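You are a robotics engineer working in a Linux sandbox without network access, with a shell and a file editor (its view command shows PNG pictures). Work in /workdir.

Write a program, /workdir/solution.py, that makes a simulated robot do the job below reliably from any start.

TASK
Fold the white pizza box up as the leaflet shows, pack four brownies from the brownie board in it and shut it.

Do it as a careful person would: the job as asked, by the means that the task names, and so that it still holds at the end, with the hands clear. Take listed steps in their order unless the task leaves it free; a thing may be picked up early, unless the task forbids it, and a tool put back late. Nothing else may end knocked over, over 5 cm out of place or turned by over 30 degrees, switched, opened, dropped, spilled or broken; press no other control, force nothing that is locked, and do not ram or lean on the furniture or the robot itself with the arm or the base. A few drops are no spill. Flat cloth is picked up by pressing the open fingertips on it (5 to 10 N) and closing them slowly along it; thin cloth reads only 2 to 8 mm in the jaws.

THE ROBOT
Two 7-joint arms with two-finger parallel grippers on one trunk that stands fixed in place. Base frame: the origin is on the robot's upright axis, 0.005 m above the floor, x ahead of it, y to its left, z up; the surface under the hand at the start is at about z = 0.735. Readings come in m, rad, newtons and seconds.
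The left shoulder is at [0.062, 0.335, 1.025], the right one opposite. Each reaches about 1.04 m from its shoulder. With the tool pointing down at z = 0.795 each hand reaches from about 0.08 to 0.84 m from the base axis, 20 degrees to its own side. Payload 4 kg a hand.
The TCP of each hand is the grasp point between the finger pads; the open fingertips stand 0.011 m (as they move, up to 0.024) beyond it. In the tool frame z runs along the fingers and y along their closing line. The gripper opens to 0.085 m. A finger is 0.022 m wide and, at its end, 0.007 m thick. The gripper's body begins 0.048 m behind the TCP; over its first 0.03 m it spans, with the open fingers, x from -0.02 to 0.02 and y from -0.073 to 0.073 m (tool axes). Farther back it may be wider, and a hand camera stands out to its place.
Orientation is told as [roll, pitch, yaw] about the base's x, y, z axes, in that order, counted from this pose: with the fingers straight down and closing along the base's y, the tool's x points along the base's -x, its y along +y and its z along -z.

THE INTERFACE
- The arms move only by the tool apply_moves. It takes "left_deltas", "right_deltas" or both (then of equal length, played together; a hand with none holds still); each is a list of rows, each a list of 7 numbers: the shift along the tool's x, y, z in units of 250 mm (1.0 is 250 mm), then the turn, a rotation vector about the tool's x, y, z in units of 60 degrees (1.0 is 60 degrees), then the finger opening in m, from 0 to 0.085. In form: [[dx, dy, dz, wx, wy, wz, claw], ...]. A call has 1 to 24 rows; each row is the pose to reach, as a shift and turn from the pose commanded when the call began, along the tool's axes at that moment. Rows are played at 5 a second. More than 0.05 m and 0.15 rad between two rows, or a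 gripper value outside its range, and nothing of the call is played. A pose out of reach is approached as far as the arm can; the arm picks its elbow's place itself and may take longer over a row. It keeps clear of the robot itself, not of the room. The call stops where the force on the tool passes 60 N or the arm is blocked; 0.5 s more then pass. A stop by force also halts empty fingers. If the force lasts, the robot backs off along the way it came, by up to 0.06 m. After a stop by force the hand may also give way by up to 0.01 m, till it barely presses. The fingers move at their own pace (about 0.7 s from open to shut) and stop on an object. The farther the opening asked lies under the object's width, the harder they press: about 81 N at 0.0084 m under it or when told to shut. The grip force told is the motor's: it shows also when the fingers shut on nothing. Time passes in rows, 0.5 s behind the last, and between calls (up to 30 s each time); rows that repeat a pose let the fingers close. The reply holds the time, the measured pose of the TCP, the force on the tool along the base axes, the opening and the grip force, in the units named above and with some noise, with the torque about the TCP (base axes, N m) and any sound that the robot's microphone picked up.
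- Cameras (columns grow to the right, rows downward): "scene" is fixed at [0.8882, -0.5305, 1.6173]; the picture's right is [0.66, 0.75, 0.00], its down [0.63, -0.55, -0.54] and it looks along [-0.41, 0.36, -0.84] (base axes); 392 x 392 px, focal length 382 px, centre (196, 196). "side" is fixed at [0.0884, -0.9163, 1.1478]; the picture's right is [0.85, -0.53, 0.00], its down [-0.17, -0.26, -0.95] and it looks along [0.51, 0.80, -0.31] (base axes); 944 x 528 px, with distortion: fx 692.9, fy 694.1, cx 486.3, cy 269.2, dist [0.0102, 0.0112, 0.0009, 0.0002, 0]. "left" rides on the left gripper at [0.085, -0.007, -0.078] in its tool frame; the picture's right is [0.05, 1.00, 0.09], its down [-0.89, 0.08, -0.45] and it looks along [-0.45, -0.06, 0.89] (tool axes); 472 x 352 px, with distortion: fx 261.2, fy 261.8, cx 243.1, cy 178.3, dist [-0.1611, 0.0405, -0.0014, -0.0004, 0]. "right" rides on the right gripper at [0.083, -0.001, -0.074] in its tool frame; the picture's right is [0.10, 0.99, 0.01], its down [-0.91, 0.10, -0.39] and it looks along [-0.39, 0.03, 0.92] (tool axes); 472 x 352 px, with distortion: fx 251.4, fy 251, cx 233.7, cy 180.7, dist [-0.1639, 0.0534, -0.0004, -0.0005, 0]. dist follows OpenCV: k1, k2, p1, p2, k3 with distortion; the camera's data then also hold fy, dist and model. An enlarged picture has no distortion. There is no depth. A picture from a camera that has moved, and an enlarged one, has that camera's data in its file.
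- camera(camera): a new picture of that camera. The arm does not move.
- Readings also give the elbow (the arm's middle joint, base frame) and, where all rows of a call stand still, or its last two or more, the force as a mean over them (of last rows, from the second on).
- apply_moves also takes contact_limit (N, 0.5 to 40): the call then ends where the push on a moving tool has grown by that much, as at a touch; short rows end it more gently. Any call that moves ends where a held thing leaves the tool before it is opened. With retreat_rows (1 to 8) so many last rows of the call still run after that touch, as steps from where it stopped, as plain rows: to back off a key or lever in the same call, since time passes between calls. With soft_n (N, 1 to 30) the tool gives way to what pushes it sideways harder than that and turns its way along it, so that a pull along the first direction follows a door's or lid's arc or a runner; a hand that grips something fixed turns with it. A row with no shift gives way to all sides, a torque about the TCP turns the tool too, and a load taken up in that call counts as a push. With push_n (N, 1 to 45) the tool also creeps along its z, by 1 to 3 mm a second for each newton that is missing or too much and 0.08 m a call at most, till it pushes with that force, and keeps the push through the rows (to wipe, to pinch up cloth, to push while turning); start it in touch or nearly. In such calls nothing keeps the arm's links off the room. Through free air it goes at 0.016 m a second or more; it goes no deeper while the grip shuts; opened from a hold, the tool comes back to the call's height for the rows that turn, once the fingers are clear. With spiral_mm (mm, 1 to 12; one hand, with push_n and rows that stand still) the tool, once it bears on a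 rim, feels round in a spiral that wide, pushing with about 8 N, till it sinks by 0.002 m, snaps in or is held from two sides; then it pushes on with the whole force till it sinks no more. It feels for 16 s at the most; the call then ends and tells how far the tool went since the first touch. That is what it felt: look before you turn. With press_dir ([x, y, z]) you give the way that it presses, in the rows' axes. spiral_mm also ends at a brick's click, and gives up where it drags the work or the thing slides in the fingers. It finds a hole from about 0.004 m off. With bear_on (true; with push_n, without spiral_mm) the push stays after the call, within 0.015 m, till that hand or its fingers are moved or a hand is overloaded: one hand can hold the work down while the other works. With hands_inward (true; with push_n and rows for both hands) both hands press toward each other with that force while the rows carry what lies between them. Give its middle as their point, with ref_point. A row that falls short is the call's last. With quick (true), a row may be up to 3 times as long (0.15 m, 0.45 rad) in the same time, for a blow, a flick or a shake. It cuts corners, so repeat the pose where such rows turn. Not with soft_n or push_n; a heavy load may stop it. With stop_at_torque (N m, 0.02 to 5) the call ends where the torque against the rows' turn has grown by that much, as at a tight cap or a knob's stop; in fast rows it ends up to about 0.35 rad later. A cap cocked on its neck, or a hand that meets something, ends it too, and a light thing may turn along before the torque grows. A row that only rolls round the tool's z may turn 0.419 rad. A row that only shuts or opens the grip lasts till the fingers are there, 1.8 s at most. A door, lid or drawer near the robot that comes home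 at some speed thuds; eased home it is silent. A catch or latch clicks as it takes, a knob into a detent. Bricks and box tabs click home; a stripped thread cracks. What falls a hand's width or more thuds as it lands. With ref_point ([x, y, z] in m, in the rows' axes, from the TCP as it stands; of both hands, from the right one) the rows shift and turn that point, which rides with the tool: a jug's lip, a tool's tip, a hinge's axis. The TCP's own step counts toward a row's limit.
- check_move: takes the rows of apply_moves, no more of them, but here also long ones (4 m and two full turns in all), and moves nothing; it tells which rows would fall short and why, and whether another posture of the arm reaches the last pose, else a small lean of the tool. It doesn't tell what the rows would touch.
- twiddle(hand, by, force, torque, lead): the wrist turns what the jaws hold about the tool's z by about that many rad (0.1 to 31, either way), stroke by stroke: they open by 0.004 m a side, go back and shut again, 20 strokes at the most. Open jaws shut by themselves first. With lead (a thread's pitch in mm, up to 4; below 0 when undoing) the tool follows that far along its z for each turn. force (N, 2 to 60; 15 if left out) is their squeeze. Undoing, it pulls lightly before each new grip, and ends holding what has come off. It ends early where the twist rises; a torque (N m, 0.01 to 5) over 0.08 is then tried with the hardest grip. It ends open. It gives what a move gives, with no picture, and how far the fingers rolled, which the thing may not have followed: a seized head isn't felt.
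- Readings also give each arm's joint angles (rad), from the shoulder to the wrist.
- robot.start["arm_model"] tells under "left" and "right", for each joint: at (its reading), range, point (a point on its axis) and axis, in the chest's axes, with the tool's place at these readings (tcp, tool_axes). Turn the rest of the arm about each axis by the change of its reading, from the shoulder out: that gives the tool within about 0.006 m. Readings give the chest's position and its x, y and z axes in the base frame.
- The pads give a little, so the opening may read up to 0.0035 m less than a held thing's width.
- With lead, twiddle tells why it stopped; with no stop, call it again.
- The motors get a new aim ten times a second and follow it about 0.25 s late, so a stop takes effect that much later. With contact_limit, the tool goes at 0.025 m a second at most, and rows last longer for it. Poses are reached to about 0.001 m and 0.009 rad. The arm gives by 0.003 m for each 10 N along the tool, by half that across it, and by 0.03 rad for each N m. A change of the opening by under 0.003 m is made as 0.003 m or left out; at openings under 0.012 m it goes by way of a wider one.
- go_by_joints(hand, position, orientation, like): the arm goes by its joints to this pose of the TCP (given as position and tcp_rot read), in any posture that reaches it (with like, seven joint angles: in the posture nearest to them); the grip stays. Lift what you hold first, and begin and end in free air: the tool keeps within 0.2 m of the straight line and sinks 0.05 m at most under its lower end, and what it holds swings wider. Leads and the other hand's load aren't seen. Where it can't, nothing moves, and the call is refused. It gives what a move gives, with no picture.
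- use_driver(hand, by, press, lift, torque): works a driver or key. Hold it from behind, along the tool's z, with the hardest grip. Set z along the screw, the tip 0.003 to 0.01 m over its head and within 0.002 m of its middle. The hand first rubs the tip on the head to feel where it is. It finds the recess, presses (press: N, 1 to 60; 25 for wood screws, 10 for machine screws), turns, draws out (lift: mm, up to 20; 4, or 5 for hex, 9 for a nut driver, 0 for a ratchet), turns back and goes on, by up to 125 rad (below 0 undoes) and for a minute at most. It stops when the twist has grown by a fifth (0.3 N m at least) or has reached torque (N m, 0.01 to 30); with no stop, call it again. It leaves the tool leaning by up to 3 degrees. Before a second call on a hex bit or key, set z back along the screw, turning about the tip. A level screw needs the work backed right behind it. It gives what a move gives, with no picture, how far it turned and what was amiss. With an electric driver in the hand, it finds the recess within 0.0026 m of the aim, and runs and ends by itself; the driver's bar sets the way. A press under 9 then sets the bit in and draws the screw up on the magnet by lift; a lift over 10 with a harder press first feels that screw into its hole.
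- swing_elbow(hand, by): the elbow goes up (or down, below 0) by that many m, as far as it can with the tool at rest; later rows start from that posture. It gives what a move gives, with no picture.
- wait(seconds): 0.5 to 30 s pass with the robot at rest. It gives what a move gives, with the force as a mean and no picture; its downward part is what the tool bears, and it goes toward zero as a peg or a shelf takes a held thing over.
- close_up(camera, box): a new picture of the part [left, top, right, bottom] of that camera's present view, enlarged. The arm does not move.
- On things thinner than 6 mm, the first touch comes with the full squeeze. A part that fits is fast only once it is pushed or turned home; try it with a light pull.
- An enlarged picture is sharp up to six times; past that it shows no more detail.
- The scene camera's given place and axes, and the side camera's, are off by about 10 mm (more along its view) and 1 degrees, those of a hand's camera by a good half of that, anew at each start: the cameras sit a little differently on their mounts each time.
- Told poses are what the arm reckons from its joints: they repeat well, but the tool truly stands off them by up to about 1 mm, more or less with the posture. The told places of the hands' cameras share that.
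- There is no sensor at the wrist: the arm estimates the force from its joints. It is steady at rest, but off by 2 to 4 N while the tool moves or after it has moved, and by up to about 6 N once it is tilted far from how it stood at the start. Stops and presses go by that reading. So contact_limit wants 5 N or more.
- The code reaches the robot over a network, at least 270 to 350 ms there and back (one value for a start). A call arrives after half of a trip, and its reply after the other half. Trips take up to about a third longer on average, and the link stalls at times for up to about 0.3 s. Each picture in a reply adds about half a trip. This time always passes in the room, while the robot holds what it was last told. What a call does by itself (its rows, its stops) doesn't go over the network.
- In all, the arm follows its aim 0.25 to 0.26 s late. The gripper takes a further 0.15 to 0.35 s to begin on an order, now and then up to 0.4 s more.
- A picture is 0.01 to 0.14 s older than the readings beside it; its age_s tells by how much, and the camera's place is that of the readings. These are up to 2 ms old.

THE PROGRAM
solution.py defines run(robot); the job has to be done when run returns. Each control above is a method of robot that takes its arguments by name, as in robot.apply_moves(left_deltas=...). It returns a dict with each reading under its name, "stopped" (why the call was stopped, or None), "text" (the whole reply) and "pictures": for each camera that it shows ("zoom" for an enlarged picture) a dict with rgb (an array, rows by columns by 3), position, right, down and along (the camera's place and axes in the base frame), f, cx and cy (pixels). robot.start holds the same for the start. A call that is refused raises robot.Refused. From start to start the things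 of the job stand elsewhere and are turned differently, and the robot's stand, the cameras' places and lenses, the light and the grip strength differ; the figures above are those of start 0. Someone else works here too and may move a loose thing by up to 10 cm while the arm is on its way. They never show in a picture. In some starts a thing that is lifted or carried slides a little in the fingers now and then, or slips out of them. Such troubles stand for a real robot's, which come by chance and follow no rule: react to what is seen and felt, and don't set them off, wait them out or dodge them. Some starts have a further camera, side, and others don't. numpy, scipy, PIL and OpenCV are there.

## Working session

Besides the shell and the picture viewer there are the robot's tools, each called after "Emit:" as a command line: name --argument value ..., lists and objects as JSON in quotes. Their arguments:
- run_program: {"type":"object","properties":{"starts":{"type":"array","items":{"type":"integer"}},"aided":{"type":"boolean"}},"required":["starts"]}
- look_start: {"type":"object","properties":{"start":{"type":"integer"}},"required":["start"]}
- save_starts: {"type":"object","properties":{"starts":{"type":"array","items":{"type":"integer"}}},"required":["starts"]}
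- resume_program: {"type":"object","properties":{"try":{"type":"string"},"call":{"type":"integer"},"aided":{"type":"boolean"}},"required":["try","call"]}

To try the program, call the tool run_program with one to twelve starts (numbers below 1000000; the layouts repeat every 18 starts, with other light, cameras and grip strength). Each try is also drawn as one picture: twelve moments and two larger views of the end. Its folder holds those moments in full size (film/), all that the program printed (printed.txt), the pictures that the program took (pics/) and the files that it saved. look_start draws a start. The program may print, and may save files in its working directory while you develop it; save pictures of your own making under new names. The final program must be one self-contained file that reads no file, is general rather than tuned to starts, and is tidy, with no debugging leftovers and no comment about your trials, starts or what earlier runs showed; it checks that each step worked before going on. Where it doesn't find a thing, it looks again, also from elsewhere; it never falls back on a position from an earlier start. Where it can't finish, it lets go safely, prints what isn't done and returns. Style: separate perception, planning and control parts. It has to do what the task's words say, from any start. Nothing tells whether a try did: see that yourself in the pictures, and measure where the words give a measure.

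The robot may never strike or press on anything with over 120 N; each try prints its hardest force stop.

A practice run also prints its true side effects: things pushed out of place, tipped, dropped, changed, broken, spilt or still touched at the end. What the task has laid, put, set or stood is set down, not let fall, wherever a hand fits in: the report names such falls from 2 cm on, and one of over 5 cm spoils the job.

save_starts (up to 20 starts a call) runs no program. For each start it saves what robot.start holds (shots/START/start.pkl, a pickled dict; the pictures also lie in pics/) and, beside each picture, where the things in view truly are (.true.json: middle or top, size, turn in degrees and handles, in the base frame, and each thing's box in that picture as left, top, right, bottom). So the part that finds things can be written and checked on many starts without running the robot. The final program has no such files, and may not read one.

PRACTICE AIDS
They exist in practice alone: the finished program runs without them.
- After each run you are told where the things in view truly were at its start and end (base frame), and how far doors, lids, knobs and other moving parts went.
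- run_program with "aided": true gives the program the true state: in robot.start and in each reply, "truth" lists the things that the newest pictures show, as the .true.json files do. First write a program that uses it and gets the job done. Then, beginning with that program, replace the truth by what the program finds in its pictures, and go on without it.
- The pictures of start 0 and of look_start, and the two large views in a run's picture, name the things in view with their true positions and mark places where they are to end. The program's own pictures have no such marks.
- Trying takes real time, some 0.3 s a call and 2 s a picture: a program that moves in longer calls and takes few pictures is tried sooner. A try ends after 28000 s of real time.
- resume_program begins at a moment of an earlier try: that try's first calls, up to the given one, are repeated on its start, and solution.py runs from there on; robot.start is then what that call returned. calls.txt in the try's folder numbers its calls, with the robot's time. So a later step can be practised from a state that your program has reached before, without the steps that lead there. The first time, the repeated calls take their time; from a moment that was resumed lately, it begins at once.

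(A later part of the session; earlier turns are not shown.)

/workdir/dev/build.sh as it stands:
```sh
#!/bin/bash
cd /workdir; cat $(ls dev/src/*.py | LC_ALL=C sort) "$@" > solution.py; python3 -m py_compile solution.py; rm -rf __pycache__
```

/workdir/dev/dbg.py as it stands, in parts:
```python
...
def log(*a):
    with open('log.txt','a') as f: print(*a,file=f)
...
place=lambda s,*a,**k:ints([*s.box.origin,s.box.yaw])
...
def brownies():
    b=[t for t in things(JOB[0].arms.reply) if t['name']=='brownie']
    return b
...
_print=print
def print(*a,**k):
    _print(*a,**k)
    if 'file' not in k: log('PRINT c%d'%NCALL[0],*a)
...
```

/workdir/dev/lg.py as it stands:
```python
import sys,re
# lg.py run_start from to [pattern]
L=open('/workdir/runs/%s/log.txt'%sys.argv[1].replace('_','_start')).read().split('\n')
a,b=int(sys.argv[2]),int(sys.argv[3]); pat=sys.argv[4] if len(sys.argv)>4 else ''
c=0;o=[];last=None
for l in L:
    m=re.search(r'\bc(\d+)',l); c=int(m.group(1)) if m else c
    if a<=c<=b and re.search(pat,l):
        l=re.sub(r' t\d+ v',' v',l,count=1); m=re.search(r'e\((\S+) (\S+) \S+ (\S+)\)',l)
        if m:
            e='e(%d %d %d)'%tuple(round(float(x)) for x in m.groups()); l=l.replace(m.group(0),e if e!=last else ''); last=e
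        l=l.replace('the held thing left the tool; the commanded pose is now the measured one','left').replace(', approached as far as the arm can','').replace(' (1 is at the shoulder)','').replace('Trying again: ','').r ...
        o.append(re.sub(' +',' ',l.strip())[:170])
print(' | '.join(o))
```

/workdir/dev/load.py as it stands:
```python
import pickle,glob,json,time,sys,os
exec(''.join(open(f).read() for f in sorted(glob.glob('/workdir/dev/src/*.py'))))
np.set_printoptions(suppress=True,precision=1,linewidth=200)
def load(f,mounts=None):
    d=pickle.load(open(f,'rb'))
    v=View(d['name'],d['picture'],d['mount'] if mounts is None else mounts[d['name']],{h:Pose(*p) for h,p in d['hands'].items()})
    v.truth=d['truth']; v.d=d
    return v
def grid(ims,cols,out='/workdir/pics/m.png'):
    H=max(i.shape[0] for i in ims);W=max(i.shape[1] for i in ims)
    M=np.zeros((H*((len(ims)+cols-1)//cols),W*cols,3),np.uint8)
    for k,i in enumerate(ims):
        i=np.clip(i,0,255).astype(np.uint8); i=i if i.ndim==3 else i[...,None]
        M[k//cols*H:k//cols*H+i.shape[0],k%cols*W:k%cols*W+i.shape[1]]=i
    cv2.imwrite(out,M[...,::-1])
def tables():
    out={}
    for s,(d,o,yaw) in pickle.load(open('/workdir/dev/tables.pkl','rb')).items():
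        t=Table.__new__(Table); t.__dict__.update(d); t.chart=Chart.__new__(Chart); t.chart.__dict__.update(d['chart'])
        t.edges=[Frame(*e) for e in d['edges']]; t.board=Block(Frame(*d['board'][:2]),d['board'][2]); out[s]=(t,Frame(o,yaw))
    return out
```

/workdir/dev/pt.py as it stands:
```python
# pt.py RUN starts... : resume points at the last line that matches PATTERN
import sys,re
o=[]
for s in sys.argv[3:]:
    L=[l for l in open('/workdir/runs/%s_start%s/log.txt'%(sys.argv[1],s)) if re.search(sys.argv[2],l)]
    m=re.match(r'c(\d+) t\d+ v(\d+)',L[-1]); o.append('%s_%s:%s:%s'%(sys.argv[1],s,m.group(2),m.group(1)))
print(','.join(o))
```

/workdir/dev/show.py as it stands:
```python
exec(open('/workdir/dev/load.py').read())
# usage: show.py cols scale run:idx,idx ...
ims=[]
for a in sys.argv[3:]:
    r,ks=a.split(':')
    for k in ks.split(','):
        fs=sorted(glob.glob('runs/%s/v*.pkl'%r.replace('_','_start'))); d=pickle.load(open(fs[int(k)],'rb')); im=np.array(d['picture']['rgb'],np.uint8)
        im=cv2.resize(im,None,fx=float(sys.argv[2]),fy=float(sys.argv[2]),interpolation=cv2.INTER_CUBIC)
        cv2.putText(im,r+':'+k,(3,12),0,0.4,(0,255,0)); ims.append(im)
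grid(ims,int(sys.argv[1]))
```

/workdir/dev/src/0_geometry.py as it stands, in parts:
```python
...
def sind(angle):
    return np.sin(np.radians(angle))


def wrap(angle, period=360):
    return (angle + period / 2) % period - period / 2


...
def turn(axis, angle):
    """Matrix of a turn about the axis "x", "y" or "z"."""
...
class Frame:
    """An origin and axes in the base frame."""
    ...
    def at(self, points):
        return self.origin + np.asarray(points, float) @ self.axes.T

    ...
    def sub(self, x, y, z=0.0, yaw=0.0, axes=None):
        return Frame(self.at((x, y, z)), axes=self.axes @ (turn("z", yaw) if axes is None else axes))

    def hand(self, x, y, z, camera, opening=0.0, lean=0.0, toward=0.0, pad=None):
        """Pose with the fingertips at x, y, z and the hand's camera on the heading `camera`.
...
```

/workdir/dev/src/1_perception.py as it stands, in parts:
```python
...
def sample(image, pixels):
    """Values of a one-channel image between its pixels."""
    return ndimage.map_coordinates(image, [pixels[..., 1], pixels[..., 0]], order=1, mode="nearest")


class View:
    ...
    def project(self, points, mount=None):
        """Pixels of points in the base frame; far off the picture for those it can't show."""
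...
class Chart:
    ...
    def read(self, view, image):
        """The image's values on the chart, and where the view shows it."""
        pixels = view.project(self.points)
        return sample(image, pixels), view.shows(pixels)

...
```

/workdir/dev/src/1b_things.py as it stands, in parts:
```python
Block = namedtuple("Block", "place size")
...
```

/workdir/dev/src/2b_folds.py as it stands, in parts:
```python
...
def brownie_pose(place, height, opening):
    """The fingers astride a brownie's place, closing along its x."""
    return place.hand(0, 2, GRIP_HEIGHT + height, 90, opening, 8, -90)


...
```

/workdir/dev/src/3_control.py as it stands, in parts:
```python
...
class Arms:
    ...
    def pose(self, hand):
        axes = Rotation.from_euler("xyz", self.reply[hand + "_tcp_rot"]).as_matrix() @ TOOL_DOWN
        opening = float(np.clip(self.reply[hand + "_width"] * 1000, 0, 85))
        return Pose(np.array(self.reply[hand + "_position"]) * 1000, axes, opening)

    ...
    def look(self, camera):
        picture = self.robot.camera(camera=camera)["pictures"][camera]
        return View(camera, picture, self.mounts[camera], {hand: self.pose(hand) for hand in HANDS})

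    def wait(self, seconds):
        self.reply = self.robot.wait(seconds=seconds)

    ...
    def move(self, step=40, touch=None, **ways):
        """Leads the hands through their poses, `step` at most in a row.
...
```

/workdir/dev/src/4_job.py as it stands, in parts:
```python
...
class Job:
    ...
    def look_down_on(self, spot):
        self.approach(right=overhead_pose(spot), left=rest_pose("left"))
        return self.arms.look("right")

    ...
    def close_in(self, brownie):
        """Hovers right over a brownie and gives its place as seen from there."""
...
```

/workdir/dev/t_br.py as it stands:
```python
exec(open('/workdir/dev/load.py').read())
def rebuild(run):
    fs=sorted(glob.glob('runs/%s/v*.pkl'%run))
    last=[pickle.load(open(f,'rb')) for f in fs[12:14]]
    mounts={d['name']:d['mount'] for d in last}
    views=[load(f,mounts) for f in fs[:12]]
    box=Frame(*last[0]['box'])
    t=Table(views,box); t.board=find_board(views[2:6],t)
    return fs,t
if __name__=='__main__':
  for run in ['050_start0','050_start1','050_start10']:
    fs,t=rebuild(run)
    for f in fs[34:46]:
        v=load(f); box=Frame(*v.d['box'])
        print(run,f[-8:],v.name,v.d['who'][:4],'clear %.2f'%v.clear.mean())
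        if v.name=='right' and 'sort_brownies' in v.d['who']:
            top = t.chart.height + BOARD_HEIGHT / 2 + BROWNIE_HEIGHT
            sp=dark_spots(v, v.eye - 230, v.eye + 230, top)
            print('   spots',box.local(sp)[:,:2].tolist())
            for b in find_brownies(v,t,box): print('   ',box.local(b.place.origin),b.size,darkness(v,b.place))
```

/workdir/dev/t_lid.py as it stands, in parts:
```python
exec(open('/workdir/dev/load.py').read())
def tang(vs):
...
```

```bash
cd /workdir && for r in 112 113 114 115 116; do echo "== $r"; grep -E '^ +(PATS|LEVELS|N) ?=|PATS=' runs/${r}_start2/solution.py | cut -c1-420; cat runs/${r}_start2/printed.txt; done; for s in 54 55 56 61 66 69; do echo $s $(grep -E ' take | lift ' runs/117_start$s/log.txt | sed -E 's/.*take sq([0-9.-]+).* s([0-9.\/]+) .*/| \1 \2/; s/.*lift ([0-9.]+) g([0-9.-]+).* s([0-9.]+)\/.*/s\1 g\2 w\3/'); done
```

```text
== 112
    LEVELS=(0.125,0.145,0.16,0.175)
0.125 48.0 <45.6> 6:10 6:10 6:10 6:10 6:10 6:10 6:10 6:10 <45.1> 6:10 6:10 6:10 6:10 6:10 6:10 6:10 6:10 <45.1> 6:10 6:10 6:10 6:10 6:10 6:10 6:10 6:10 <45.6>
0.145 48.0 <45.6> 7:0 7:0 7:1 7:0 6:10 7:10 7:10 7:10 <41.0> 7:10 7:10 7:10 6:10 7:10 7:10 6:10 7:10 <41.5> 7:10 7:10 6:10 7:10 7:10 7:10 7:10 6:10 <41.5>
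0.16 48.0 <46.0> 8:0 8:0 8:0 7:0 8:1 8:0 7:1 8:0 <45.1> 8:1 8:0 8:1 8:1 8:1 8:1 8:1 8:1 <45.6> 8:1 8:1 8:1 8:1 8:1 7:1 8:0 7:1 <46.0>
0.175 48.0 <46.0> 8:1 8:1 8:1 8:1 8:1 8:1 8:1 9:1 <46.0> 9:1 8:1 8:1 8:1 8:1 8:1 8:1 8:10 <41.0> 8:10 8:10 8:10 8:10 9:10 8:10 8:10 8:10 <41.0>
== 113
    N=80; PATS=[('single',[[8]*9]),('two',[[3.5]*6+[8]*8]),('three',[[1.2]*5+[4.6]*5+[8]*8]),('two+',[[3.5]*6+[8.3]*6+[7.9]*3])]
single ..!...!.!.... BROKEN by 10
two ....(+0.6).....(+1.4).(+0.6).(+0.5)...(+0.6).(+0.5).........!..!...(+0.5)...(+0.5)..........!.!.(+2.1).!. BROKEN by 55
three ....!. BROKEN by 5
FAILED the brownie isn't where it was
== 114
    N=70; PATS=[('single',[[8]*9]),('two',[[3.5]*4,[8]*8]),('three',[[1.2]*4,[4.6]*4,[8]*8]),('two+',[[3.5]*4,[8.3]*4+[7.9]*4])]
single 44.5 21 ..!..!.!..!..!...!.!.!..(+2.1)(+2.1)!.!.!.[-5].[-5]
two 45.25 69 ....!.....!.(+2.5 +0.7)....!.....!..!..!....!...(+1.1 -0.6)................(+2.1 +0.4).(+1.8 +0.5)!.!.........(+1.8 +0.1)!..(+2.0 +0.3).....
three 45.25 4 !...!!.[-5].[-5]
two+ 45.25 69 ...(+2.1 +0.4)...!.(-0.8 +0.8)!...!........(-0.8 +0.8).(+2.2 +0.5)!...!....!.(-0.5 +1.1).(+2.0 +0.4).(+1.9 +0.3).(-0.4 +0.8).......!.(-0.8 +0.8)(-0.8 +0.8)!........!..!...!.(-0.3 +0.9)......(+1.4 +0.2)
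== 115
    N=50; PATS=[('two',[[3.5]*4,[8]*6]),('three',[[1.2]*4,[4.6]*4,[8]*6]),('two+',[[3.5]*4,[8.3]*4+[7.9]*3]),('twob',[[4.6]*4,[8.6]*6])]
two 44.5 49 ?....1..[-2]..........(+2.3 +0.5 +0.5)2...(+1.7 -0.1 -0.1)(+2.1 -0.0 -0.0)2....1.(+2.0 +0.3 +0.3).(+1.6 -0.1 -0.1)?s....12..?s.12.(+2.1 +0.3 +0.3)2.(+2.1 +0.4 +0.4)?s(+0.2 -0.3 -1.2).?s.....2s.[-4]s.[-4]
three 45.25 13 ..1.2...2......3s.[-5]?s.[-5]
two+ 45.25 49 (+1.7 +0.1 +0.1)......(+8.6 +0.2 +0.2)1...2...(+2.0 +0.4 +0.4)..1...(+1.7 +0.0 +0.0)....2......1...(+1.9 -0.2 -0.2)..1...1..1.1.......
twob 45.25 22 ......(+1.9 -0.1 -0.1)1...?s.?s..2(+1.9 -0.0 -0.0)....2s(+1.8 -0.2 -0.6)..2s(+2.2 -0.6 -1.0)[-6]s.[-6]
== 116
    N=120; S=[8.5]*3+[8.1]*2+[7.7]*4; PATS=[('s3',[S]),('one call',[[3.7]*3+S]),('s4',[[8.5]+S]),('two calls',[[3.7]*3+[3.3]*2,S])]
s3 5 -0.31±0.36 ......[-6]
one call 119 -0.03±0.39 ........................1.........................1.................1.......(-1.5)...............(-1.3)................1............1.1.
s4 11 -0.49±0.45 1......(-1.7).....[-5]
two calls 65 -0.03±0.26 ................2..1.2...........2.2...................................[-6]
54 | 4.2 46.6/46 s0.0 g1.7 w42.4 | 4.4 46.4/46 s0.0 g0.2 w42.0 | 5.4 46.6/46 s0.0 g1.3 w41.2 | 6.0 46.8/46 s0.0 g2.7 w40.8 | 6.0 46.8/46 s0.0 g5.6 w40.8
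55 | 4.5 44.1/45 s0.0 g1.7 w39.6 | 3.4 44.1/45 s0.0 g1.1 w40.7 | 9.7 44.1/45 s9.0 g0.0 w41.1 | 4.5 44.1/45 s9.0 g1.6 w39.6 | 6.7 44.1/45 s0.0 g1.0 w37.7 | 5.6 44.1/45 s0.0 g1.4 w38.5
56 | 4.2 48.2/48 s0.0 g1.5 w44.0 | 4.2 48.2/48 s0.0 g1.4 w44.0 | 4.2 48.2/48 s0.5 g1.4 w44.0 | 4.2 48.2/48 s0.0 g1.5 w44.0
61 | 4.2 45.2/46 s0.0 g4.8 w41.1 | 3.4 45.0/46 s0.0 g4.6 w41.6 | 4.7 45.0/46 s0.0 g6.2 w40.3 | 4.8 44.8/46 s0.0 g6.6 w40.0
66 | 3.2 47.3/48 s0.0 g0.7 w44.1 | 3.2 47.3/48 s0.0 g0.7 w44.1 | -5.7 47.3/48 s0.5 g1.3 w41.7 | 4.0 47.3/48 s0.0 g0.9 w43.3
69 | 5.4 48.2/48 s0.0 g1.7 w42.8 | 4.6 48.2/48 s0.0 g0.5 w43.6 | 4.6 48.2/48 s0.0 g1.0 w43.6 | 4.6 48.2/48 s0.0 g1.1 w43.6
```

```bash
cd /workdir && python3 dev/lg.py 117_66 330 365 'take|lift|grip|!|play'; echo; python3 dev/lg.py 117_61 270 330 'take|lift|grip|!|play'; python3 dev/pt.py 117 see_lid 55 61 54
cat > /tmp/ex4 <<'EOF'
j.look_down_on(j.table.board.place.origin)
B=[t for t in brownies()]
def near(p): return min(brownies(),key=lambda t:np.linalg.norm(np.array(t['centre'])*1000-p))
def plc(t): return Frame([*np.array(t['centre'][:2])*1000,t['foot_top_z'][0]*1000],wrap(t['yaw'],90))
def wid(pl):
    v=A.look('right'); xs=np.arange(-28,28.1,0.25)
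    g=np.mean([sample(v.grey,v.project(pl.at([(x,y,24) for x in xs]))) for y in range(14,21)],0)
    d=np.gradient(ndimage.gaussian_filter1d(np.log(g+6),2))
    return xs[160+np.argmax(d[160:])]-xs[np.argmin(d[:64])]
for t,(name,calls) in zip(B,PATS):
    j.look_down_on(j.table.board.place.origin)
    pl=plc(t); size=t['size'][0]*1000; j.close_in(Block(pl,48)); o=''
    P=lambda q:brownie_pose(pl,0,size-q)
    A.move(12,right=[P(-16)]*6); s0=wid(pl); D=[]; A.move(right=[P(-8)]*4); G=[]
    for k in range(N):
        e=''; r=0.5*np.sin(k); g=[A.reply['right_grip_force']]; ds=[]
        for i,qs in enumerate(calls):
            c=NCALL[0]; t0=A.reply['time']; A.move(right=[P(q+r) for q in qs]); e+=str(i+1)*(NCALL[0]-c-1); g.append(A.reply['right_grip_force'])
            ds.append(size-A.pose('right').opening-max(qs)-r); log(name,k,i,'%.2f %.2f g%.1f t%.1f'%(max(qs)+r,ds[-1],g[-1],A.reply['time']-t0),e,near(pl.origin)['size'])
        G.append(g)
        o+=e+('.' if max(abs(np.array(ds)+0.2))<1.2 else '(%s)'%' '.join('%+.1f'%d for d in ds))
        if k%6==5:
            A.move(right=[P(-16)]*8); s=wid(pl); pl=plc(near(pl.origin))
            if s<s0-1.2: o+='[%.0f]'%(s-s0)
            if s<s0-3: break
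        A.move(right=[P(-8)]*4)
    _print(name,k,np.median(G,0),np.std(G,0),o)
EOF
```

```text
c330 v74 grip_force 0.9(0,-3,14 y0 s44.1/48 t0) e(0 0 0) | c332 v74 play r w44.1 g0 | c348 v79 take sq-5.7 (0,0,13 y0 s47.3/48 t0) | c351 v81 lift 0.5 g1.3(0,-1,23 y0 s41.7/48 t0) | c352 v81 grip_force 1.3(0,-3,14 y0 s41.7/48 t0) | c354 v81 play r w42.1 g2

c284 v65 take sq4.2 (1,-2,13 y0 s45.2/46 t0) e(0 0 0) | c287 v67 lift 0.0 g4.8(0,-2,23 y0 s41.1/46 t0) | c288 v67 grip_force 4.9(0,-5,14 y0 s41.1/46 t0) | c290 v67 play r w41.1 g4 | c306 v72 take sq3.4 (0,-2,13 y0 s45.0/46 t0) e(0 -1 0) | c309 v74 lift 0.0 g4.6(1,-2,22 y0 s41.6/46 t0) | c311 v74 grip_force 4.2(-1,-4,13 y0 s41.6/46 t0) | c313 v74 play r w41.6 g4 | c329 v79 take sq4.7 (0,-2,13 y0 s45.0/46 t0) e(-1 0 0)
117_55:60:276,117_61:60:270,117_54:60:271
```

```bash
cd /workdir && python3 dev/resume.py 117_55:60:276,117_61:60:270,117_54:60:271 "N=90; PATS=[('s3.5',[[3.5]*6]),('code',[[0.5]*3+[5.3]*3+[4.8]*6]),('s5',[[5]*6]),('3.5-7',[[3.5]*3+[7]*6])]
$(cat /tmp/ex4)"
```

```text
[('117_55:60:276', 620.5), ('117_61:60:270', 614.1), ('117_54:60:271', 628.8)]
```

Emit:
resume_program --try "117_start55" --call 276 --aided true

```text
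start 55: the program ran to its end; ended at 1449 s after 444 calls; force stops 0; side effects: brownie broken; brownie broken; brownie broken; the hand isn't clear of brownie; picture: runs/124_start55/film.png
truly, at the start (base frame, m): white pizza box middle [0.596, 0.148, 0.742], turned -106.0 degrees; brownie middle [0.547, -0.199, 0.765], turned -112.0 degrees; white pizza box inside top [0.598, 0.147, 0.743], turned -106.0 degrees; brownie middle [0.508, -0.282, 0.765], turned -115.0 degrees; brownie middle [0.492, -0.153, 0.765], turned 117.0 degrees; brownie middle [0.406, -0.209, 0.765], turned 57.0 degrees; brownie board middle [0.494, -0.2, 0.746], turned -39.0 degrees; white pizza box front wall middle [0.501, 0.174, 0.742], turned to -0.0 degrees (shut 90.0, open 0.0); white pizza box wall top middle [0.477, 0.181, 0.742], turned to -0.0 degrees (shut 90.0, open 0.0); white pizza box inner wall middle [0.454, 0.188, 0.742], turned to 0.0 degrees (shut 90.0, open 0.0); white pizza box left front ear middle [0.529, 0.279, 0.742], turned to -0.0 degrees (shut 90.0, open 0.0); white pizza box right front ear middle [0.47, 0.071, 0.742], turned to -0.0 degrees (shut 90.0, open 0.0); white pizza box left side middle [0.625, 0.252, 0.742], turned to 0.0 degrees (shut 90.0, open 0.0); white pizza box right side middle [0.567, 0.044, 0.742], turned to 0.0 degrees (shut 90.0, open 0.0); white pizza box back wall middle [0.691, 0.121, 0.742], turned to -0.0 degrees (shut 90.0, open 0.0); white pizza box left back ear middle [0.719, 0.225, 0.742], turned to 0.0 degrees (shut 90.0, open 0.0)
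truly, at the end (base frame, m): white pizza box middle [0.482, 0.189, 0.742], turned -20.0 degrees; brownie middle [0.553, -0.199, 0.765], turned -112.0 degrees; white pizza box inside top [0.483, 0.191, 0.743], turned -20.0 degrees; brownie middle [0.514, -0.278, 0.765], turned -115.0 degrees; brownie middle [0.495, -0.151, 0.765], turned 117.0 degrees; brownie middle [0.408, -0.207, 0.765], turned 57.0 degrees; brownie board middle [0.494, -0.2, 0.746], turned -39.0 degrees; white pizza box lid flap middle [0.533, 0.326, 0.916], turned to 49.0 degrees (shut 90.0, open 0.0); white pizza box left lid wing middle [0.447, 0.33, 0.841], turned to 92.4 degrees (shut 90.0, open 0.0); white pizza box lid middle [0.529, 0.315, 0.833], turned to 40.8 degrees (shut 90.0, open 0.0); white pizza box right lid wing middle [0.599, 0.273, 0.841], turned to 93.8 degrees (shut 90.0, open 0.0); white pizza box left back ear middle [0.448, 0.279, 0.764], turned to 92.4 degrees (shut 90.0, open 0.0); white pizza box back wall middle [0.515, 0.278, 0.753], turned to 32.0 degrees (shut 90.0, open 0.0); white pizza box right back ear middle [0.566, 0.235, 0.764], turned to 92.6 degrees (shut 90.0, open 0.0); white pizza box right front ear middle [0.513, 0.1, 0.764], turned to 89.5 degrees (shut 90.0, open 0.0); white pizza box front wall middle [0.455, 0.117, 0.764], turned to 89.4 degrees (shut 90.0, open 0.0)
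truly, parts that move: white pizza box front wall turns from 90 (shut) to 0 (open) degrees: -0 at the start, -0 to 91.4 on the way, 89.4 at the end; white pizza box wall top turns from 90 (shut) to 0 (open) degrees: -0 at the start, -0 to 98.4 on the way, 80.3 at the end; white pizza box inner wall turns from 90 (shut) to 0 (open) degrees: 0 at the start, 0 to 108.6 on the way, 98.6 at the end; white pizza box left front ear turns from 90 (shut) to 0 (open) degrees: -0 at the start, -11.1 to 141 on the way, 89.5 at the end; white pizza box right front ear turns from 90 (shut) to 0 (open) degrees: -0 at the start, -12.6 to 143.2 on the way, 89.5 at the end; white pizza box left side turns from 90 (shut) to 0 (open) degrees: 0 at the start, 0 to 139.7 on the way, 88.6 at the end; white pizza box right side turns from 90 (shut) to 0 (open) degrees: 0 at the start, 0 to 140.4 on the way, 88.6 at the end; white pizza box back wall turns from 90 (shut) to 0 (open) degrees: -0 at the start, -0.3 to 82.3 on the way, 32 at the end
s3.5 89 [0.1 0.1] [0.1 0.2] .1.....[-3]......[-3]......[-3]......[-3]......[-3]......[-3]......[-3]......[-3]......[-3]......[-3]......[-3]......[-3]......[-3]......[-3]......[-3]
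code 29 [0.1 1.1] [0.1 0.4] ........1....(-2.2).....(-10.2).1....[-1]...(-1.5)..[-10]
s5 41 [0.  0.9] [0.1 0.5] (+1.5)...(+1.5)1.[-1]......[-2]......[-2]......[-2]......[-2]......[-2]......[-10]
3.5-7 11 [0.1 3. ] [0.1 0.7] (+2.1)(+1.7)(+1.2)(+2.7).(+2.2)(+1.5)(+1.4)(+2.0)(+2.3)(+1.7).[-7]
```

Emit:
resume_program --try "117_start61" --call 270 --aided true

```text
start 61: the program ran to its end; ended at 1240 s after 347 calls; force stops 0; side effects: brownie broken; the hand isn't clear of brownie; picture: runs/125_start61/film.png
truly, at the start (base frame, m): white pizza box middle [0.49, 0.038, 0.746], turned -55.0 degrees; brownie middle [0.427, -0.333, 0.769], turned -6.0 degrees; white pizza box inside top [0.492, 0.039, 0.747], turned -55.0 degrees; brownie middle [0.356, -0.279, 0.769], turned 161.0 degrees; brownie middle [0.483, -0.262, 0.769], turned -172.0 degrees; brownie middle [0.437, -0.191, 0.769], turned -93.0 degrees; white pizza box front wall middle [0.41, -0.019, 0.746], turned to -0.0 degrees (shut 90.0, open 0.0); white pizza box wall top middle [0.39, -0.033, 0.746], turned to -0.0 degrees (shut 90.0, open 0.0); white pizza box inner wall middle [0.37, -0.047, 0.746], turned to 0.0 degrees (shut 90.0, open 0.0); white pizza box left front ear middle [0.346, 0.068, 0.746], turned to -0.0 degrees (shut 90.0, open 0.0); white pizza box left side middle [0.428, 0.127, 0.746], turned to 0.0 degrees (shut 90.0, open 0.0); white pizza box right front ear middle [0.471, -0.108, 0.746], turned to -0.0 degrees (shut 90.0, open 0.0); brownie board middle [0.44, -0.275, 0.751], turned 143.0 degrees; white pizza box right side middle [0.553, -0.05, 0.746], turned to 0.0 degrees (shut 90.0, open 0.0); white pizza box back wall middle [0.571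, 0.095, 0.746], turned to -0.0 degrees (shut 90.0, open 0.0); white pizza box left back ear middle [0.508, 0.183, 0.746], turned to 0.0 degrees (shut 90.0, open 0.0)
truly, at the end (base frame, m): white pizza box middle [0.491, 0.111, 0.746], turned -1.0 degrees; brownie middle [0.428, -0.329, 0.769], turned -6.0 degrees; white pizza box inside top [0.491, 0.112, 0.747], turned -1.0 degrees; brownie middle [0.356, -0.279, 0.769], turned 161.0 degrees; brownie middle [0.483, -0.261, 0.769], turned -172.0 degrees; brownie middle [0.436, -0.19, 0.769], turned -93.0 degrees; brownie board middle [0.44, -0.275, 0.751], turned 143.0 degrees; white pizza box lid flap middle [0.492, 0.255, 0.921], turned to 48.0 degrees (shut 90.0, open 0.0); white pizza box left front ear middle [0.431, 0.038, 0.768], turned to 89.5 degrees (shut 90.0, open 0.0); white pizza box front wall middle [0.49, 0.034, 0.768], turned to 89.4 degrees (shut 90.0, open 0.0); white pizza box wall top middle [0.49, 0.037, 0.79], turned to 79.9 degrees (shut 90.0, open 0.0); white pizza box inner wall middle [0.49, 0.041, 0.769], turned to 99.0 degrees (shut 90.0, open 0.0); white pizza box lid middle [0.492, 0.244, 0.838], turned to 41.2 degrees (shut 90.0, open 0.0); white pizza box right front ear middle [0.55, 0.037, 0.768], turned to 89.5 degrees (shut 90.0, open 0.0); white pizza box left lid wing middle [0.411, 0.23, 0.845], turned to 92.8 degrees (shut 90.0, open 0.0); white pizza box right lid wing middle [0.574, 0.228, 0.845], turned to 92.0 degrees (shut 90.0, open 0.0)
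truly, parts that move: white pizza box front wall turns from 90 (shut) to 0 (open) degrees: -0 at the start, -0 to 91.3 on the way, 89.4 at the end; white pizza box wall top turns from 90 (shut) to 0 (open) degrees: -0 at the start, -0 to 97.8 on the way, 79.9 at the end; white pizza box inner wall turns from 90 (shut) to 0 (open) degrees: 0 at the start, 0 to 109.5 on the way, 99 at the end; white pizza box left front ear turns from 90 (shut) to 0 (open) degrees: -0 at the start, -18.8 to 142.4 on the way, 89.5 at the end; white pizza box left side turns from 90 (shut) to 0 (open) degrees: 0 at the start, 0 to 142.7 on the way, 89 at the end; white pizza box right front ear turns from 90 (shut) to 0 (open) degrees: -0 at the start, -13 to 142.3 on the way, 89.5 at the end; white pizza box right side turns from 90 (shut) to 0 (open) degrees: 0 at the start, 0 to 140.6 on the way, 88.5 at the end; white pizza box back wall turns from 90 (shut) to 0 (open) degrees: -0 at the start, -0.4 to 84.1 on the way, 32.5 at the end
s3.5 89 [0.1 1.1] [0.1 0.8] .......(+1.1)....1..1....[-2]........1.......(+1.2)...........(+1.3)...........................................1.[-2]
code 11 [0.1 1. ] [0.1 2. ] ......[-2]......[-10]
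s5 17 [0.1 5. ] [0.1 1.6] .(+1.1)......(+1.0)........1.[-9]
3.5-7 11 [0.1 8.9] [0.2 0.9] ............[-7]
```

```bash
cd /workdir && for r in 124_start55 125_start61; do for p in code s5 3.5-7; do echo "$r $p: $(grep "^$p " runs/$r/log.txt | tail -n 18 | awk '{printf "%s%+.1f %s %s%s | ",$4,$5,$6,($7=="t2.9"?"":$7),($8 ~ /^\[/ ? "" : " !" $8)}')"; done; grep -o '\[.*\]' runs/$r/log.txt | sort | uniq -c; done; grep '^s3.5' runs/125_start61/log.txt | head -40 | awk '{printf "%s%+.1f %s | ",$4,$5,$6}'
```

```text
124_start55 code: 5.03-2.2 g1.2 t3.4 | 5.51-0.1 g1.3 t3.6 | 5.80-1.1 g1.2 t3.3 | 5.63-0.6 g1.1 t3.5 | 5.16-0.2 g1.2 t3.6 | 4.82-0.1 g1.6 t3.6 | 4.92-10.2 g1.1 t4.1 | 5.37+0.0 g0.7 t3.7 | 5.76-1.1 g1.6 t4.2 !1 | 5.72+0.8 g1.7 t3.5 | 5.30-1.4 g0.4 t3.8 | 4.88+0.9 g1.4 t3.2 | 4.85-1.2 g0.6 t3.4 | 5.23+0.2 g1.1 t3.6 | 5.68-1.0 g0.1 t4.2 | 5.78-1.5 g0.2 t3.2 | 5.44-0.4 g1.5 t3.4 | 4.97-0.3 g0.9 t3.3 | 
124_start55 s5: 4.55+0.1 g0.8 t2.0 | 4.93-0.6 g1.4 t2.0 | 5.38-0.4 g0.8 t2.0 | 5.48-0.5 g0.5 t2.0 | 5.14-0.1 g0.2 t2.1 | 4.67+0.3 g1.3 t2.1 | 4.51+0.2 g0.7 t2.0 | 4.80-0.1 g1.0 t2.0 | 5.28+0.1 g1.2 t2.1 | 5.50-0.1 g1.2 t2.0 | 5.26-0.3 g1.4 t2.1 | 4.79+0.2 g0.6 t2.0 | 4.50-0.6 g0.0 t2.0 | 4.68+0.3 g1.1 t2.0 | 5.15-0.5 g1.1 t2.1 | 5.48-0.1 g1.2 t2.0 | 5.37+0.0 g0.8 t2.0 | 4.92-0.6 g0.3 t2.0 | 
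124_start55 3.5-7: 7.00+2.1 g3.9  | 7.42+1.7 g4.1 t3.5 | 7.45+1.2 g3.3 t2.6 | 7.07+2.7 g3.7 t2.8 | 6.62+1.0 g1.5 t2.8 | 6.52+2.2 g3.0 t2.8 | 6.86+1.5 g2.5 t2.6 | 7.33+1.4 g2.6 t2.8 | 7.49+2.0 g2.9  | 7.21+2.3 g3.3 t2.7 | 6.73+1.7 g2.6 t2.8 | 6.50+0.8 g2.3 t2.8 | 
    174 [0.045, 0.045, 0.024]
125_start61 code: 5.30+0.4 g5.9 t3.5 | 5.72+0.3 g6.1 t3.4 | 5.75-0.6 g1.0 t3.4 | 5.37-0.5 g0.3 t3.2 | 4.92-0.5 g1.0 t3.2 | 4.82-0.4 g1.3 t3.2 | 5.16+0.0 g0.9 t3.2 | 5.63-1.2 g0.1 t3.4 | 5.79-1.4 g1.0 t3.7 | 5.51+0.2 g0.9 t3.4 | 5.03-0.6 g1.0 t3.3 | 4.80-0.4 g0.1 t3.2 | 
125_start61 s5: 5.00+0.7 g6.7 t2.1 | 5.42+1.1 g7.6 t2.0 | 5.45+0.6 g6.7 t2.0 | 5.07+0.6 g6.1 t2.1 | 4.62-0.2 g4.3 t2.0 | 4.52-0.6 g4.2 t2.1 | 4.86+0.3 g5.1 t2.1 | 5.33-0.4 g4.3 t2.0 | 5.49+1.0 g7.1 t2.1 | 5.21+0.5 g6.1 t2.0 | 4.73-0.8 g4.0 t2.1 | 4.50-0.9 g3.9 t2.0 | 4.73-0.3 g4.4 t2.1 | 5.21-0.3 g4.7 t2.0 | 5.50+0.5 g7.1 t2.1 | 5.33-0.1 g5.8 t2.0 | 4.86+0.0 g5.0 t2.1 | 4.52-0.9 g0.9 t3.1 !1 | 
125_start61 3.5-7: 7.00-0.3 g8.6 t2.8 | 7.42-0.1 g9.3  | 7.45+0.1 g10.6 t2.8 | 7.07-0.6 g8.3 t2.7 | 6.62-0.1 g8.1 t2.8 | 6.52+0.8 g8.8  | 6.86-0.9 g7.6  | 7.33+0.2 g10.9 t2.8 | 7.49-0.2 g9.6 t2.8 | 7.21+0.1 g9.3 t2.8 | 6.73-0.0 g8.3 t2.8 | 6.50+0.2 g9.1  | 
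    132 [0.046, 0.046, 0.024]
3.50-0.4 g2.9 | 3.92-0.3 g3.4 | 3.95-0.8 g3.0 | 3.57-0.5 g2.6 | 3.12-0.3 g2.4 | 3.02-0.7 g1.9 | 3.36-0.3 g2.6 | 3.83+1.1 g5.2 | 3.99-0.4 g3.2 | 3.71-0.6 g3.0 | 3.23-0.4 g2.3 | 3.00-0.2 g2.3 | 3.23+0.4 g1.9 | 3.71-0.1 g1.9 | 4.00-0.4 g0.6 | 3.83-0.2 g1.4 | 3.36+0.2 g0.6 | 3.02-0.7 g1.2 | 3.12-0.0 g0.9 | 3.57-0.5 g1.5 | 3.96-0.1 g1.4 | 3.92-0.0 g2.2 | 3.50-0.7 g0.8 | 3.08-0.3 g1.3 | 3.05-0.8 g0.7 | 3.43-0.3 g1.3 | 3.88-0.8 g0.8 | 3.98-0.1 g1.6 | 3.64-0.0 g1.0 | 3.17-0.4 g0.9 | 3.01-0.2 g1.0 | 3.30+0.3 g1.3 | 3.78-0.7 g0.9 | 4.00+1.2 g2.9 | 3.76-0.2 g0.8 | 3.29-0.2 g0.9 | 3.00-0.7 g0.4 | 3.18-0.1 g1.4 | 3.65-0.6 g0.9 | 3.98-0.1 g1.2 | 
```

```bash
cd /workdir && ls runs/125_start61/v*.pkl | wc -l; python3 dev/show.py 4 0.8 125_61:21,22,23,26,28,29,33,34; python3 - <<'EOF'
import pickle
d=pickle.load(open('/workdir/runs/125_start61/v034.pkl','rb'))
for t in d['truth']:
    if t['name']=='brownie': print(t)
EOF
```

```text
35
{'name': 'brownie', 'centre': [0.428, -0.329, 0.769], 'size': [0.046, 0.046, 0.024], 'yaw': -6.0, 'tilt': 0, 'foot_top_z': [0.757, 0.781]}
{'name': 'brownie', 'centre': [0.356, -0.279, 0.769], 'size': [0.046, 0.046, 0.024], 'yaw': 161.0, 'tilt': 0, 'foot_top_z': [0.757, 0.781]}
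{'name': 'brownie', 'centre': [0.483, -0.261, 0.769], 'size': [0.046, 0.046, 0.024], 'yaw': -172.0, 'tilt': 0, 'foot_top_z': [0.757, 0.781]}
{'name': 'brownie', 'centre': [0.436, -0.19, 0.769], 'size': [0.046, 0.046, 0.024], 'yaw': -93.0, 'tilt': 0, 'foot_top_z': [0.757, 0.781]}
```

View /workdir/pics/m.png

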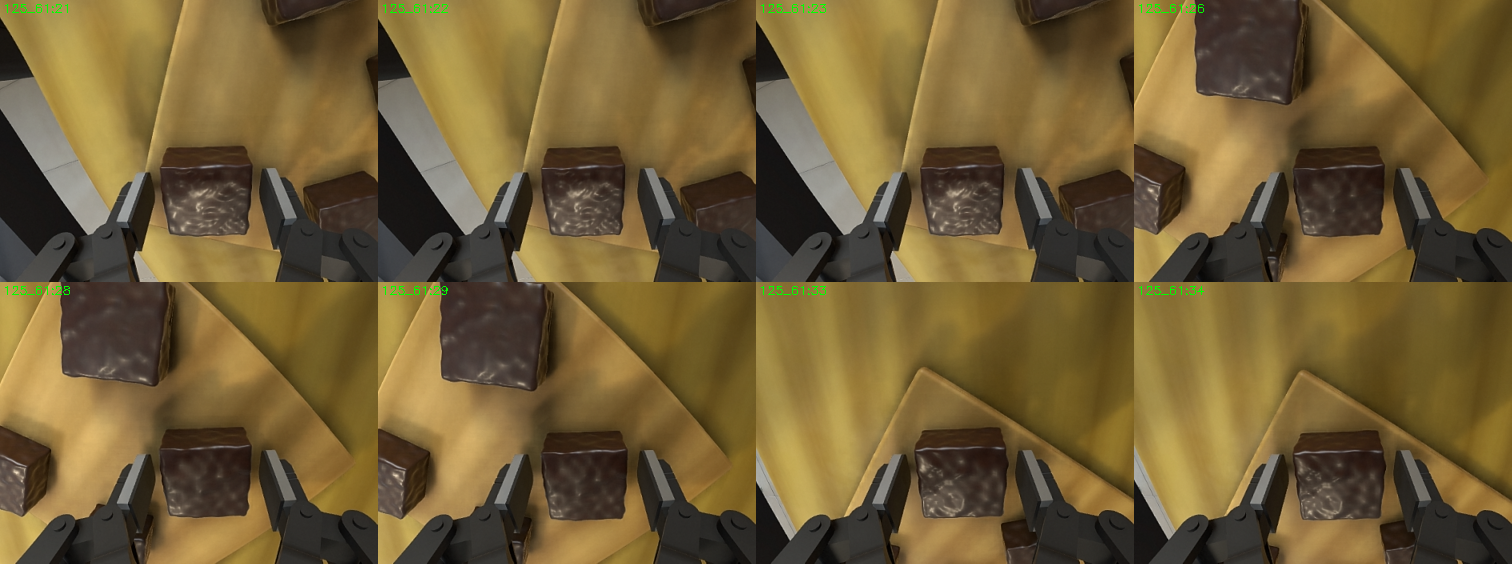

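```bash
cd /workdir && cat > /tmp/ex5 <<'EOF'
j.look_down_on(j.table.board.place.origin)
B=[t for t in brownies()]
def near(p): return min(brownies(),key=lambda t:np.linalg.norm(np.array(t['centre'])*1000-p))
def plc(t): return Frame([*np.array(t['centre'][:2])*1000,t['foot_top_z'][0]*1000],wrap(t['yaw'],90))
for t,cfgs in zip(B,CFGS):
    j.look_down_on(j.table.board.place.origin)
    pl=plc(t); size=t['size'][0]*1000; j.close_in(Block(pl,48)); o=[]
    for (h,lean,tilt,q0) in cfgs:
        pl=plc(near(pl.origin))
        P=lambda q:pl.sub(0,0,12,axes=turn('y',tilt)).hand(0,(12-h/2)*np.tan(np.radians(lean)),h+11*sind(lean)-12+30*abs(sind(tilt)),90,size-q,lean,-90)
        A.move(12,right=[P(-8)]*3); c=NCALL[0]
        A.move(right=[P(q0)]*5); g=[A.reply['right_grip_force']]; e='!'*(NCALL[0]-c-1)
        for k in range(3): A.wait(0.5); g.append(A.reply['right_grip_force'])
        o.append('h%g l%g t%g q%.1f%s: %s'%(h,lean,tilt,size-A.pose('right').opening,e,' '.join('%.1f'%x for x in g)))
        A.move(right=[P(-8)]*3)
    _print(' | '.join(o))
EOF
python3 dev/resume.py 117_55:60:276,117_61:60:270,117_54:60:271 "C=[(h,l,0,4.3) for l in (0,8,22) for h in (1,3,7,12)]; CFGS=[C,C[::-1],[(h,l,t,4.3) for l in (0,8) for h in (2,8) for t in (-3,-1,1,3)]]
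$(cat /tmp/ex5)"
```

```text
[('117_55:60:276', 620.5), ('117_61:60:270', 614.1), ('117_54:60:271', 628.8)]
```

Emit:
resume_program --try "117_start55" --call 276 --aided true

```text
start 55: the program ran to its end; ended at 999 s after 262 calls; force stops 0; side effects: brownie broken; brownie broken; brownie broken; the hand isn't clear of brownie; picture: runs/126_start55/film.png
truly, at the start (base frame, m): white pizza box middle [0.596, 0.148, 0.742], turned -106.0 degrees; brownie middle [0.547, -0.199, 0.765], turned -112.0 degrees; white pizza box inside top [0.598, 0.147, 0.743], turned -106.0 degrees; brownie middle [0.508, -0.282, 0.765], turned -115.0 degrees; brownie middle [0.492, -0.153, 0.765], turned 117.0 degrees; brownie middle [0.406, -0.209, 0.765], turned 57.0 degrees; brownie board middle [0.494, -0.2, 0.746], turned -39.0 degrees; white pizza box front wall middle [0.501, 0.174, 0.742], turned to -0.0 degrees (shut 90.0, open 0.0); white pizza box wall top middle [0.477, 0.181, 0.742], turned to -0.0 degrees (shut 90.0, open 0.0); white pizza box inner wall middle [0.454, 0.188, 0.742], turned to 0.0 degrees (shut 90.0, open 0.0); white pizza box left front ear middle [0.529, 0.279, 0.742], turned to -0.0 degrees (shut 90.0, open 0.0); white pizza box right front ear middle [0.47, 0.071, 0.742], turned to -0.0 degrees (shut 90.0, open 0.0); white pizza box left side middle [0.625, 0.252, 0.742], turned to 0.0 degrees (shut 90.0, open 0.0); white pizza box right side middle [0.567, 0.044, 0.742], turned to 0.0 degrees (shut 90.0, open 0.0); white pizza box back wall middle [0.691, 0.121, 0.742], turned to -0.0 degrees (shut 90.0, open 0.0); white pizza box left back ear middle [0.719, 0.225, 0.742], turned to 0.0 degrees (shut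 90.0, open 0.0)
truly, at the end (base frame, m): white pizza box middle [0.482, 0.189, 0.742], turned -20.0 degrees; brownie middle [0.549, -0.198, 0.765], turned -112.0 degrees; white pizza box inside top [0.483, 0.191, 0.743], turned -20.0 degrees; brownie middle [0.512, -0.282, 0.765], turned -115.0 degrees; brownie middle [0.495, -0.152, 0.765], turned 117.0 degrees; brownie middle [0.406, -0.209, 0.765], turned 57.0 degrees; brownie board middle [0.494, -0.2, 0.746], turned -39.0 degrees; white pizza box lid flap middle [0.533, 0.326, 0.916], turned to 49.0 degrees (shut 90.0, open 0.0); white pizza box left lid wing middle [0.447, 0.33, 0.841], turned to 92.4 degrees (shut 90.0, open 0.0); white pizza box lid middle [0.529, 0.315, 0.833], turned to 40.8 degrees (shut 90.0, open 0.0); white pizza box right lid wing middle [0.599, 0.273, 0.841], turned to 93.8 degrees (shut 90.0, open 0.0); white pizza box front wall middle [0.455, 0.117, 0.764], turned to 89.4 degrees (shut 90.0, open 0.0); white pizza box wall top middle [0.456, 0.12, 0.786], turned to 80.3 degrees (shut 90.0, open 0.0); white pizza box inner wall middle [0.458, 0.124, 0.765], turned to 98.6 degrees (shut 90.0, open 0.0); white pizza box left back ear middle [0.448, 0.279, 0.764], turned to 92.4 degrees (shut 90.0, open 0.0); white pizza box back wall middle [0.515, 0.278, 0.753], turned to 32.0 degrees (shut 90.0, open 0.0)
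truly, parts that move: white pizza box front wall turns from 90 (shut) to 0 (open) degrees: -0 at the start, -0 to 89.4 on the way, 89.4 at the end; white pizza box wall top turns from 90 (shut) to 0 (open) degrees: -0 at the start, -0 to 80.3 on the way, 80.3 at the end; white pizza box inner wall turns from 90 (shut) to 0 (open) degrees: 0 at the start, 0 to 98.6 on the way, 98.6 at the end; white pizza box left front ear turns from 90 (shut) to 0 (open) degrees: -0 at the start, -0 to -0 on the way, -0 at the end; white pizza box right front ear turns from 90 (shut) to 0 (open) degrees: -0 at the start, -0 to -0 on the way, -0 at the end; white pizza box left side turns from 90 (shut) to 0 (open) degrees: 0 at the start, 0 to 88.6 on the way, 88.6 at the end; white pizza box right side turns from 90 (shut) to 0 (open) degrees: 0 at the start, 0 to 88.6 on the way, 88.6 at the end; white pizza box back wall turns from 90 (shut) to 0 (open) degrees: -0 at the start, -0 to 32 on the way, 32 at the end
h1 l0 t0 q5.4: 1.4 1.2 1.2 0.9 | h3 l0 t0 q4.3: 1.3 1.0 1.3 1.2 | h7 l0 t0 q4.3: 1.0 1.6 1.0 1.0 | h12 l0 t0 q4.3: 0.8 1.2 1.6 0.9 | h1 l8 t0 q5.4: 1.6 1.5 1.7 1.0 | h3 l8 t0 q4.3: 1.6 1.6 1.2 1.1 | h7 l8 t0 q3.9: 2.3 1.2 1.0 1.3 | h12 l8 t0 q3.9!: 0.0 0.1 0.2 0.1 | h1 l22 t0 q4.7: 0.9 1.1 0.9 0.9 | h3 l22 t0 q4.7: 0.3 1.2 0.8 0.4 | h7 l22 t0 q4.3: 0.8 0.9 1.5 1.1 | h12 l22 t0 q4.3: 0.6 0.6 0.7 0.4
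h12 l22 t0 q5.4: 1.6 0.9 1.0 1.1 | h7 l22 t0 q4.3: 0.7 0.9 1.1 1.6 | h3 l22 t0 q4.3: 1.7 1.0 1.0 0.7 | h1 l22 t0 q4.3: 0.8 0.7 1.1 1.4 | h12 l8 t0 q3.9!: 0.7 0.0 0.1 0.1 | h7 l8 t0 q3.9: 0.0 0.0 0.1 0.0 | h3 l8 t0 q3.9: 0.0 0.1 0.2 0.1 | h1 l8 t0 q3.9: 0.0 0.1 0.0 0.1 | h12 l0 t0 q3.9: 0.0 0.1 0.0 0.1 | h7 l0 t0 q3.9: 0.1 0.1 0.1 0.1 | h3 l0 t0 q3.9: 0.0 0.1 0.1 0.0 | h1 l0 t0 q3.9: 0.1 0.0 0.2 0.0
h2 l0 t-3 q4.3!: 0.6 0.3 0.5 0.8 | h2 l0 t-1 q3.9: 0.3 0.6 0.5 1.0 | h2 l0 t1 q3.9: 0.5 0.6 1.0 0.9 | h2 l0 t3 q3.9: 0.8 0.3 0.7 0.6 | h8 l0 t-3 q3.9: 0.0 0.3 0.0 0.0 | h8 l0 t-1 q3.9: 0.6 0.4 0.0 0.0 | h8 l0 t1 q3.9: 0.1 0.2 0.0 0.1 | h8 l0 t3 q3.6: 0.8 0.4 0.7 0.8 | h2 l8 t-3 q4.7: 0.5 0.8 0.3 0.6 | h2 l8 t-1 q4.3: 1.2 0.9 0.2 0.9 | h2 l8 t1 q4.3: 0.6 0.9 0.8 0.6 | h2 l8 t3 q4.3: 0.7 0.4 0.5 0.2 | h8 l8 t-3 q4.3: 0.3 0.4 0.2 0.4 | h8 l8 t-1 q4.3: 0.6 0.7 0.7 0.3 | h8 l8 t1 q4.3: 0.7 0.7 0.6 0.5 | h8 l8 t3 q3.9: 0.4 0.9 0.3 0.0
```

```bash
cd /workdir && cat > /tmp/seq.py <<'EOF'
import sys,re
for r in sys.argv[1:]:
    D={}
    for l in open('/workdir/runs/%s/log.txt'%r.replace('_','_start')):
        m=re.match(r'(\S+) (\d+) 0 (\S+) (\S+) g(\S+) t(\S+) (\d*)',l)
        if m: D.setdefault(m[1],[]).append('%s%.0f:%.0f'%('!' if m[7] else '',10*(float(m[3])+float(m[4])),10*float(m[5])))
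    for k,v in D.items(): print(r,k,' '.join(v[:44]))
EOF
python3 /tmp/seq.py 124_55; grep -h '  ! c' runs/124_start55/log.txt runs/125_start61/log.txt runs/126_start55/log.txt | cut -c1-40 | tr '\n' ' '; for r in 113 114 115 116; do grep -h '  ! c' runs/${r}_start2/log.txt | grep -o 'row [0-9]*' | sort | uniq -c | tr '\n' ' '; echo; done; pip list 2>/dev/null | head -30
```

```text
124_55 s3.5 36:10 !28:1 39:10 28:0 28:0 28:0 28:1 39:9 39:10 39:3 25:1 25:1 25:1 39:1 39:5 39:1 39:1 25:0 25:1 39:0 39:2 39:0 39:1 25:1 25:1 39:4 39:0 39:2 39:0 25:0 25:2 39:0 39:2 36:3 36:2 36:0 25:0 25:0 36:4 36:1 36:0 36:1 25:1 25:1
124_55 code 43:11 47:13 50:11 43:16 50:18 47:15 50:15 47:11 !47:8 54:7 50:18 36:8 28:12 54:13 47:12 50:11 50:12 47:16 -53:11 54:7 !47:16 65:17 39:4 58:14 36:6 54:11 47:1 43:2 50:15 47:9
124_55 s5 65:21 54:18 54:16 50:14 61:15 !36:0 43:5 50:7 50:1 50:8 47:10 39:1 50:10 47:7 54:12 54:9 43:9 43:2 43:1 50:13 50:4 50:2 47:16 47:7 47:8 43:14 50:8 50:5 50:2 50:13 47:7 47:10 54:12 54:12 50:14 50:6 39:0 50:11 47:11 54:12 54:8 43:3
124_55 3.5-7 91:39 91:41 87:33 98:37 76:15 87:30 84:25 87:26 95:29 95:33 84:26 73:23
  ! c13 stopped in row 6 (right hand): t   ! c249 stopped in row 6 (right hand):    ! c278 stopped in row 6 (right hand):    ! c321 stopped in row 6 (right hand):    ! c39 stopped in row 6 (right hand): t   ! c44 stopped in row 6 (right hand): t   ! c73 stopped in row 6 (right hand): t   ! c220 stopped in row 6 (right hand):    ! c308 stopped in row 6 (right hand):    ! c51 stopped in row 5 (right hand): t   ! c112 stopped in row 5 (right hand):    ! c167 stopped in row 5 (right hand):        1 row 10       1 row 11       1 row 12       1 row 13       1 row 17       2 row 5       1 row 7       2 row 9 
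      2 row 1       3 row 2       4 row 3      14 row 4       8 row 5       1 row 6       1 row 8       2 row 9 
      6 row 1       2 row 11       1 row 13       1 row 15       1 row 2       6 row 3      13 row 4       4 row 6       1 row 9 
      1 row 1       3 row 3       5 row 4       2 row 5       1 row 6 
```

```bash
cd /workdir && cat > /tmp/crop.py <<'EOF'
exec(open('/workdir/dev/load.py').read())
ims=[]
for a in sys.argv[1:]:
    r,ks=a.split(':')
    for k in ks.split(','):
        fs=sorted(glob.glob('runs/%s/v*.pkl'%r.replace('_','_start'))); d=pickle.load(open(fs[int(k)],'rb')); im=np.array(d['picture']['rgb'],np.uint8)[170:340,120:320]
        im=(255*(im/255.)**0.55).astype(np.uint8)
        im=cv2.resize(im,None,fx=2,fy=2,interpolation=cv2.INTER_CUBIC)
        cv2.putText(im,r+':'+k+' w%.1f'%d['hands']['right'][2],(3,12),0,0.45,(0,255,0)); ims.append(im)
grid(ims,4)
EOF
python3 /tmp/crop.py 125_61:3 117_61:65,66,80 124_55:3 117_55:65,66,79
```

```text
(no output)
```

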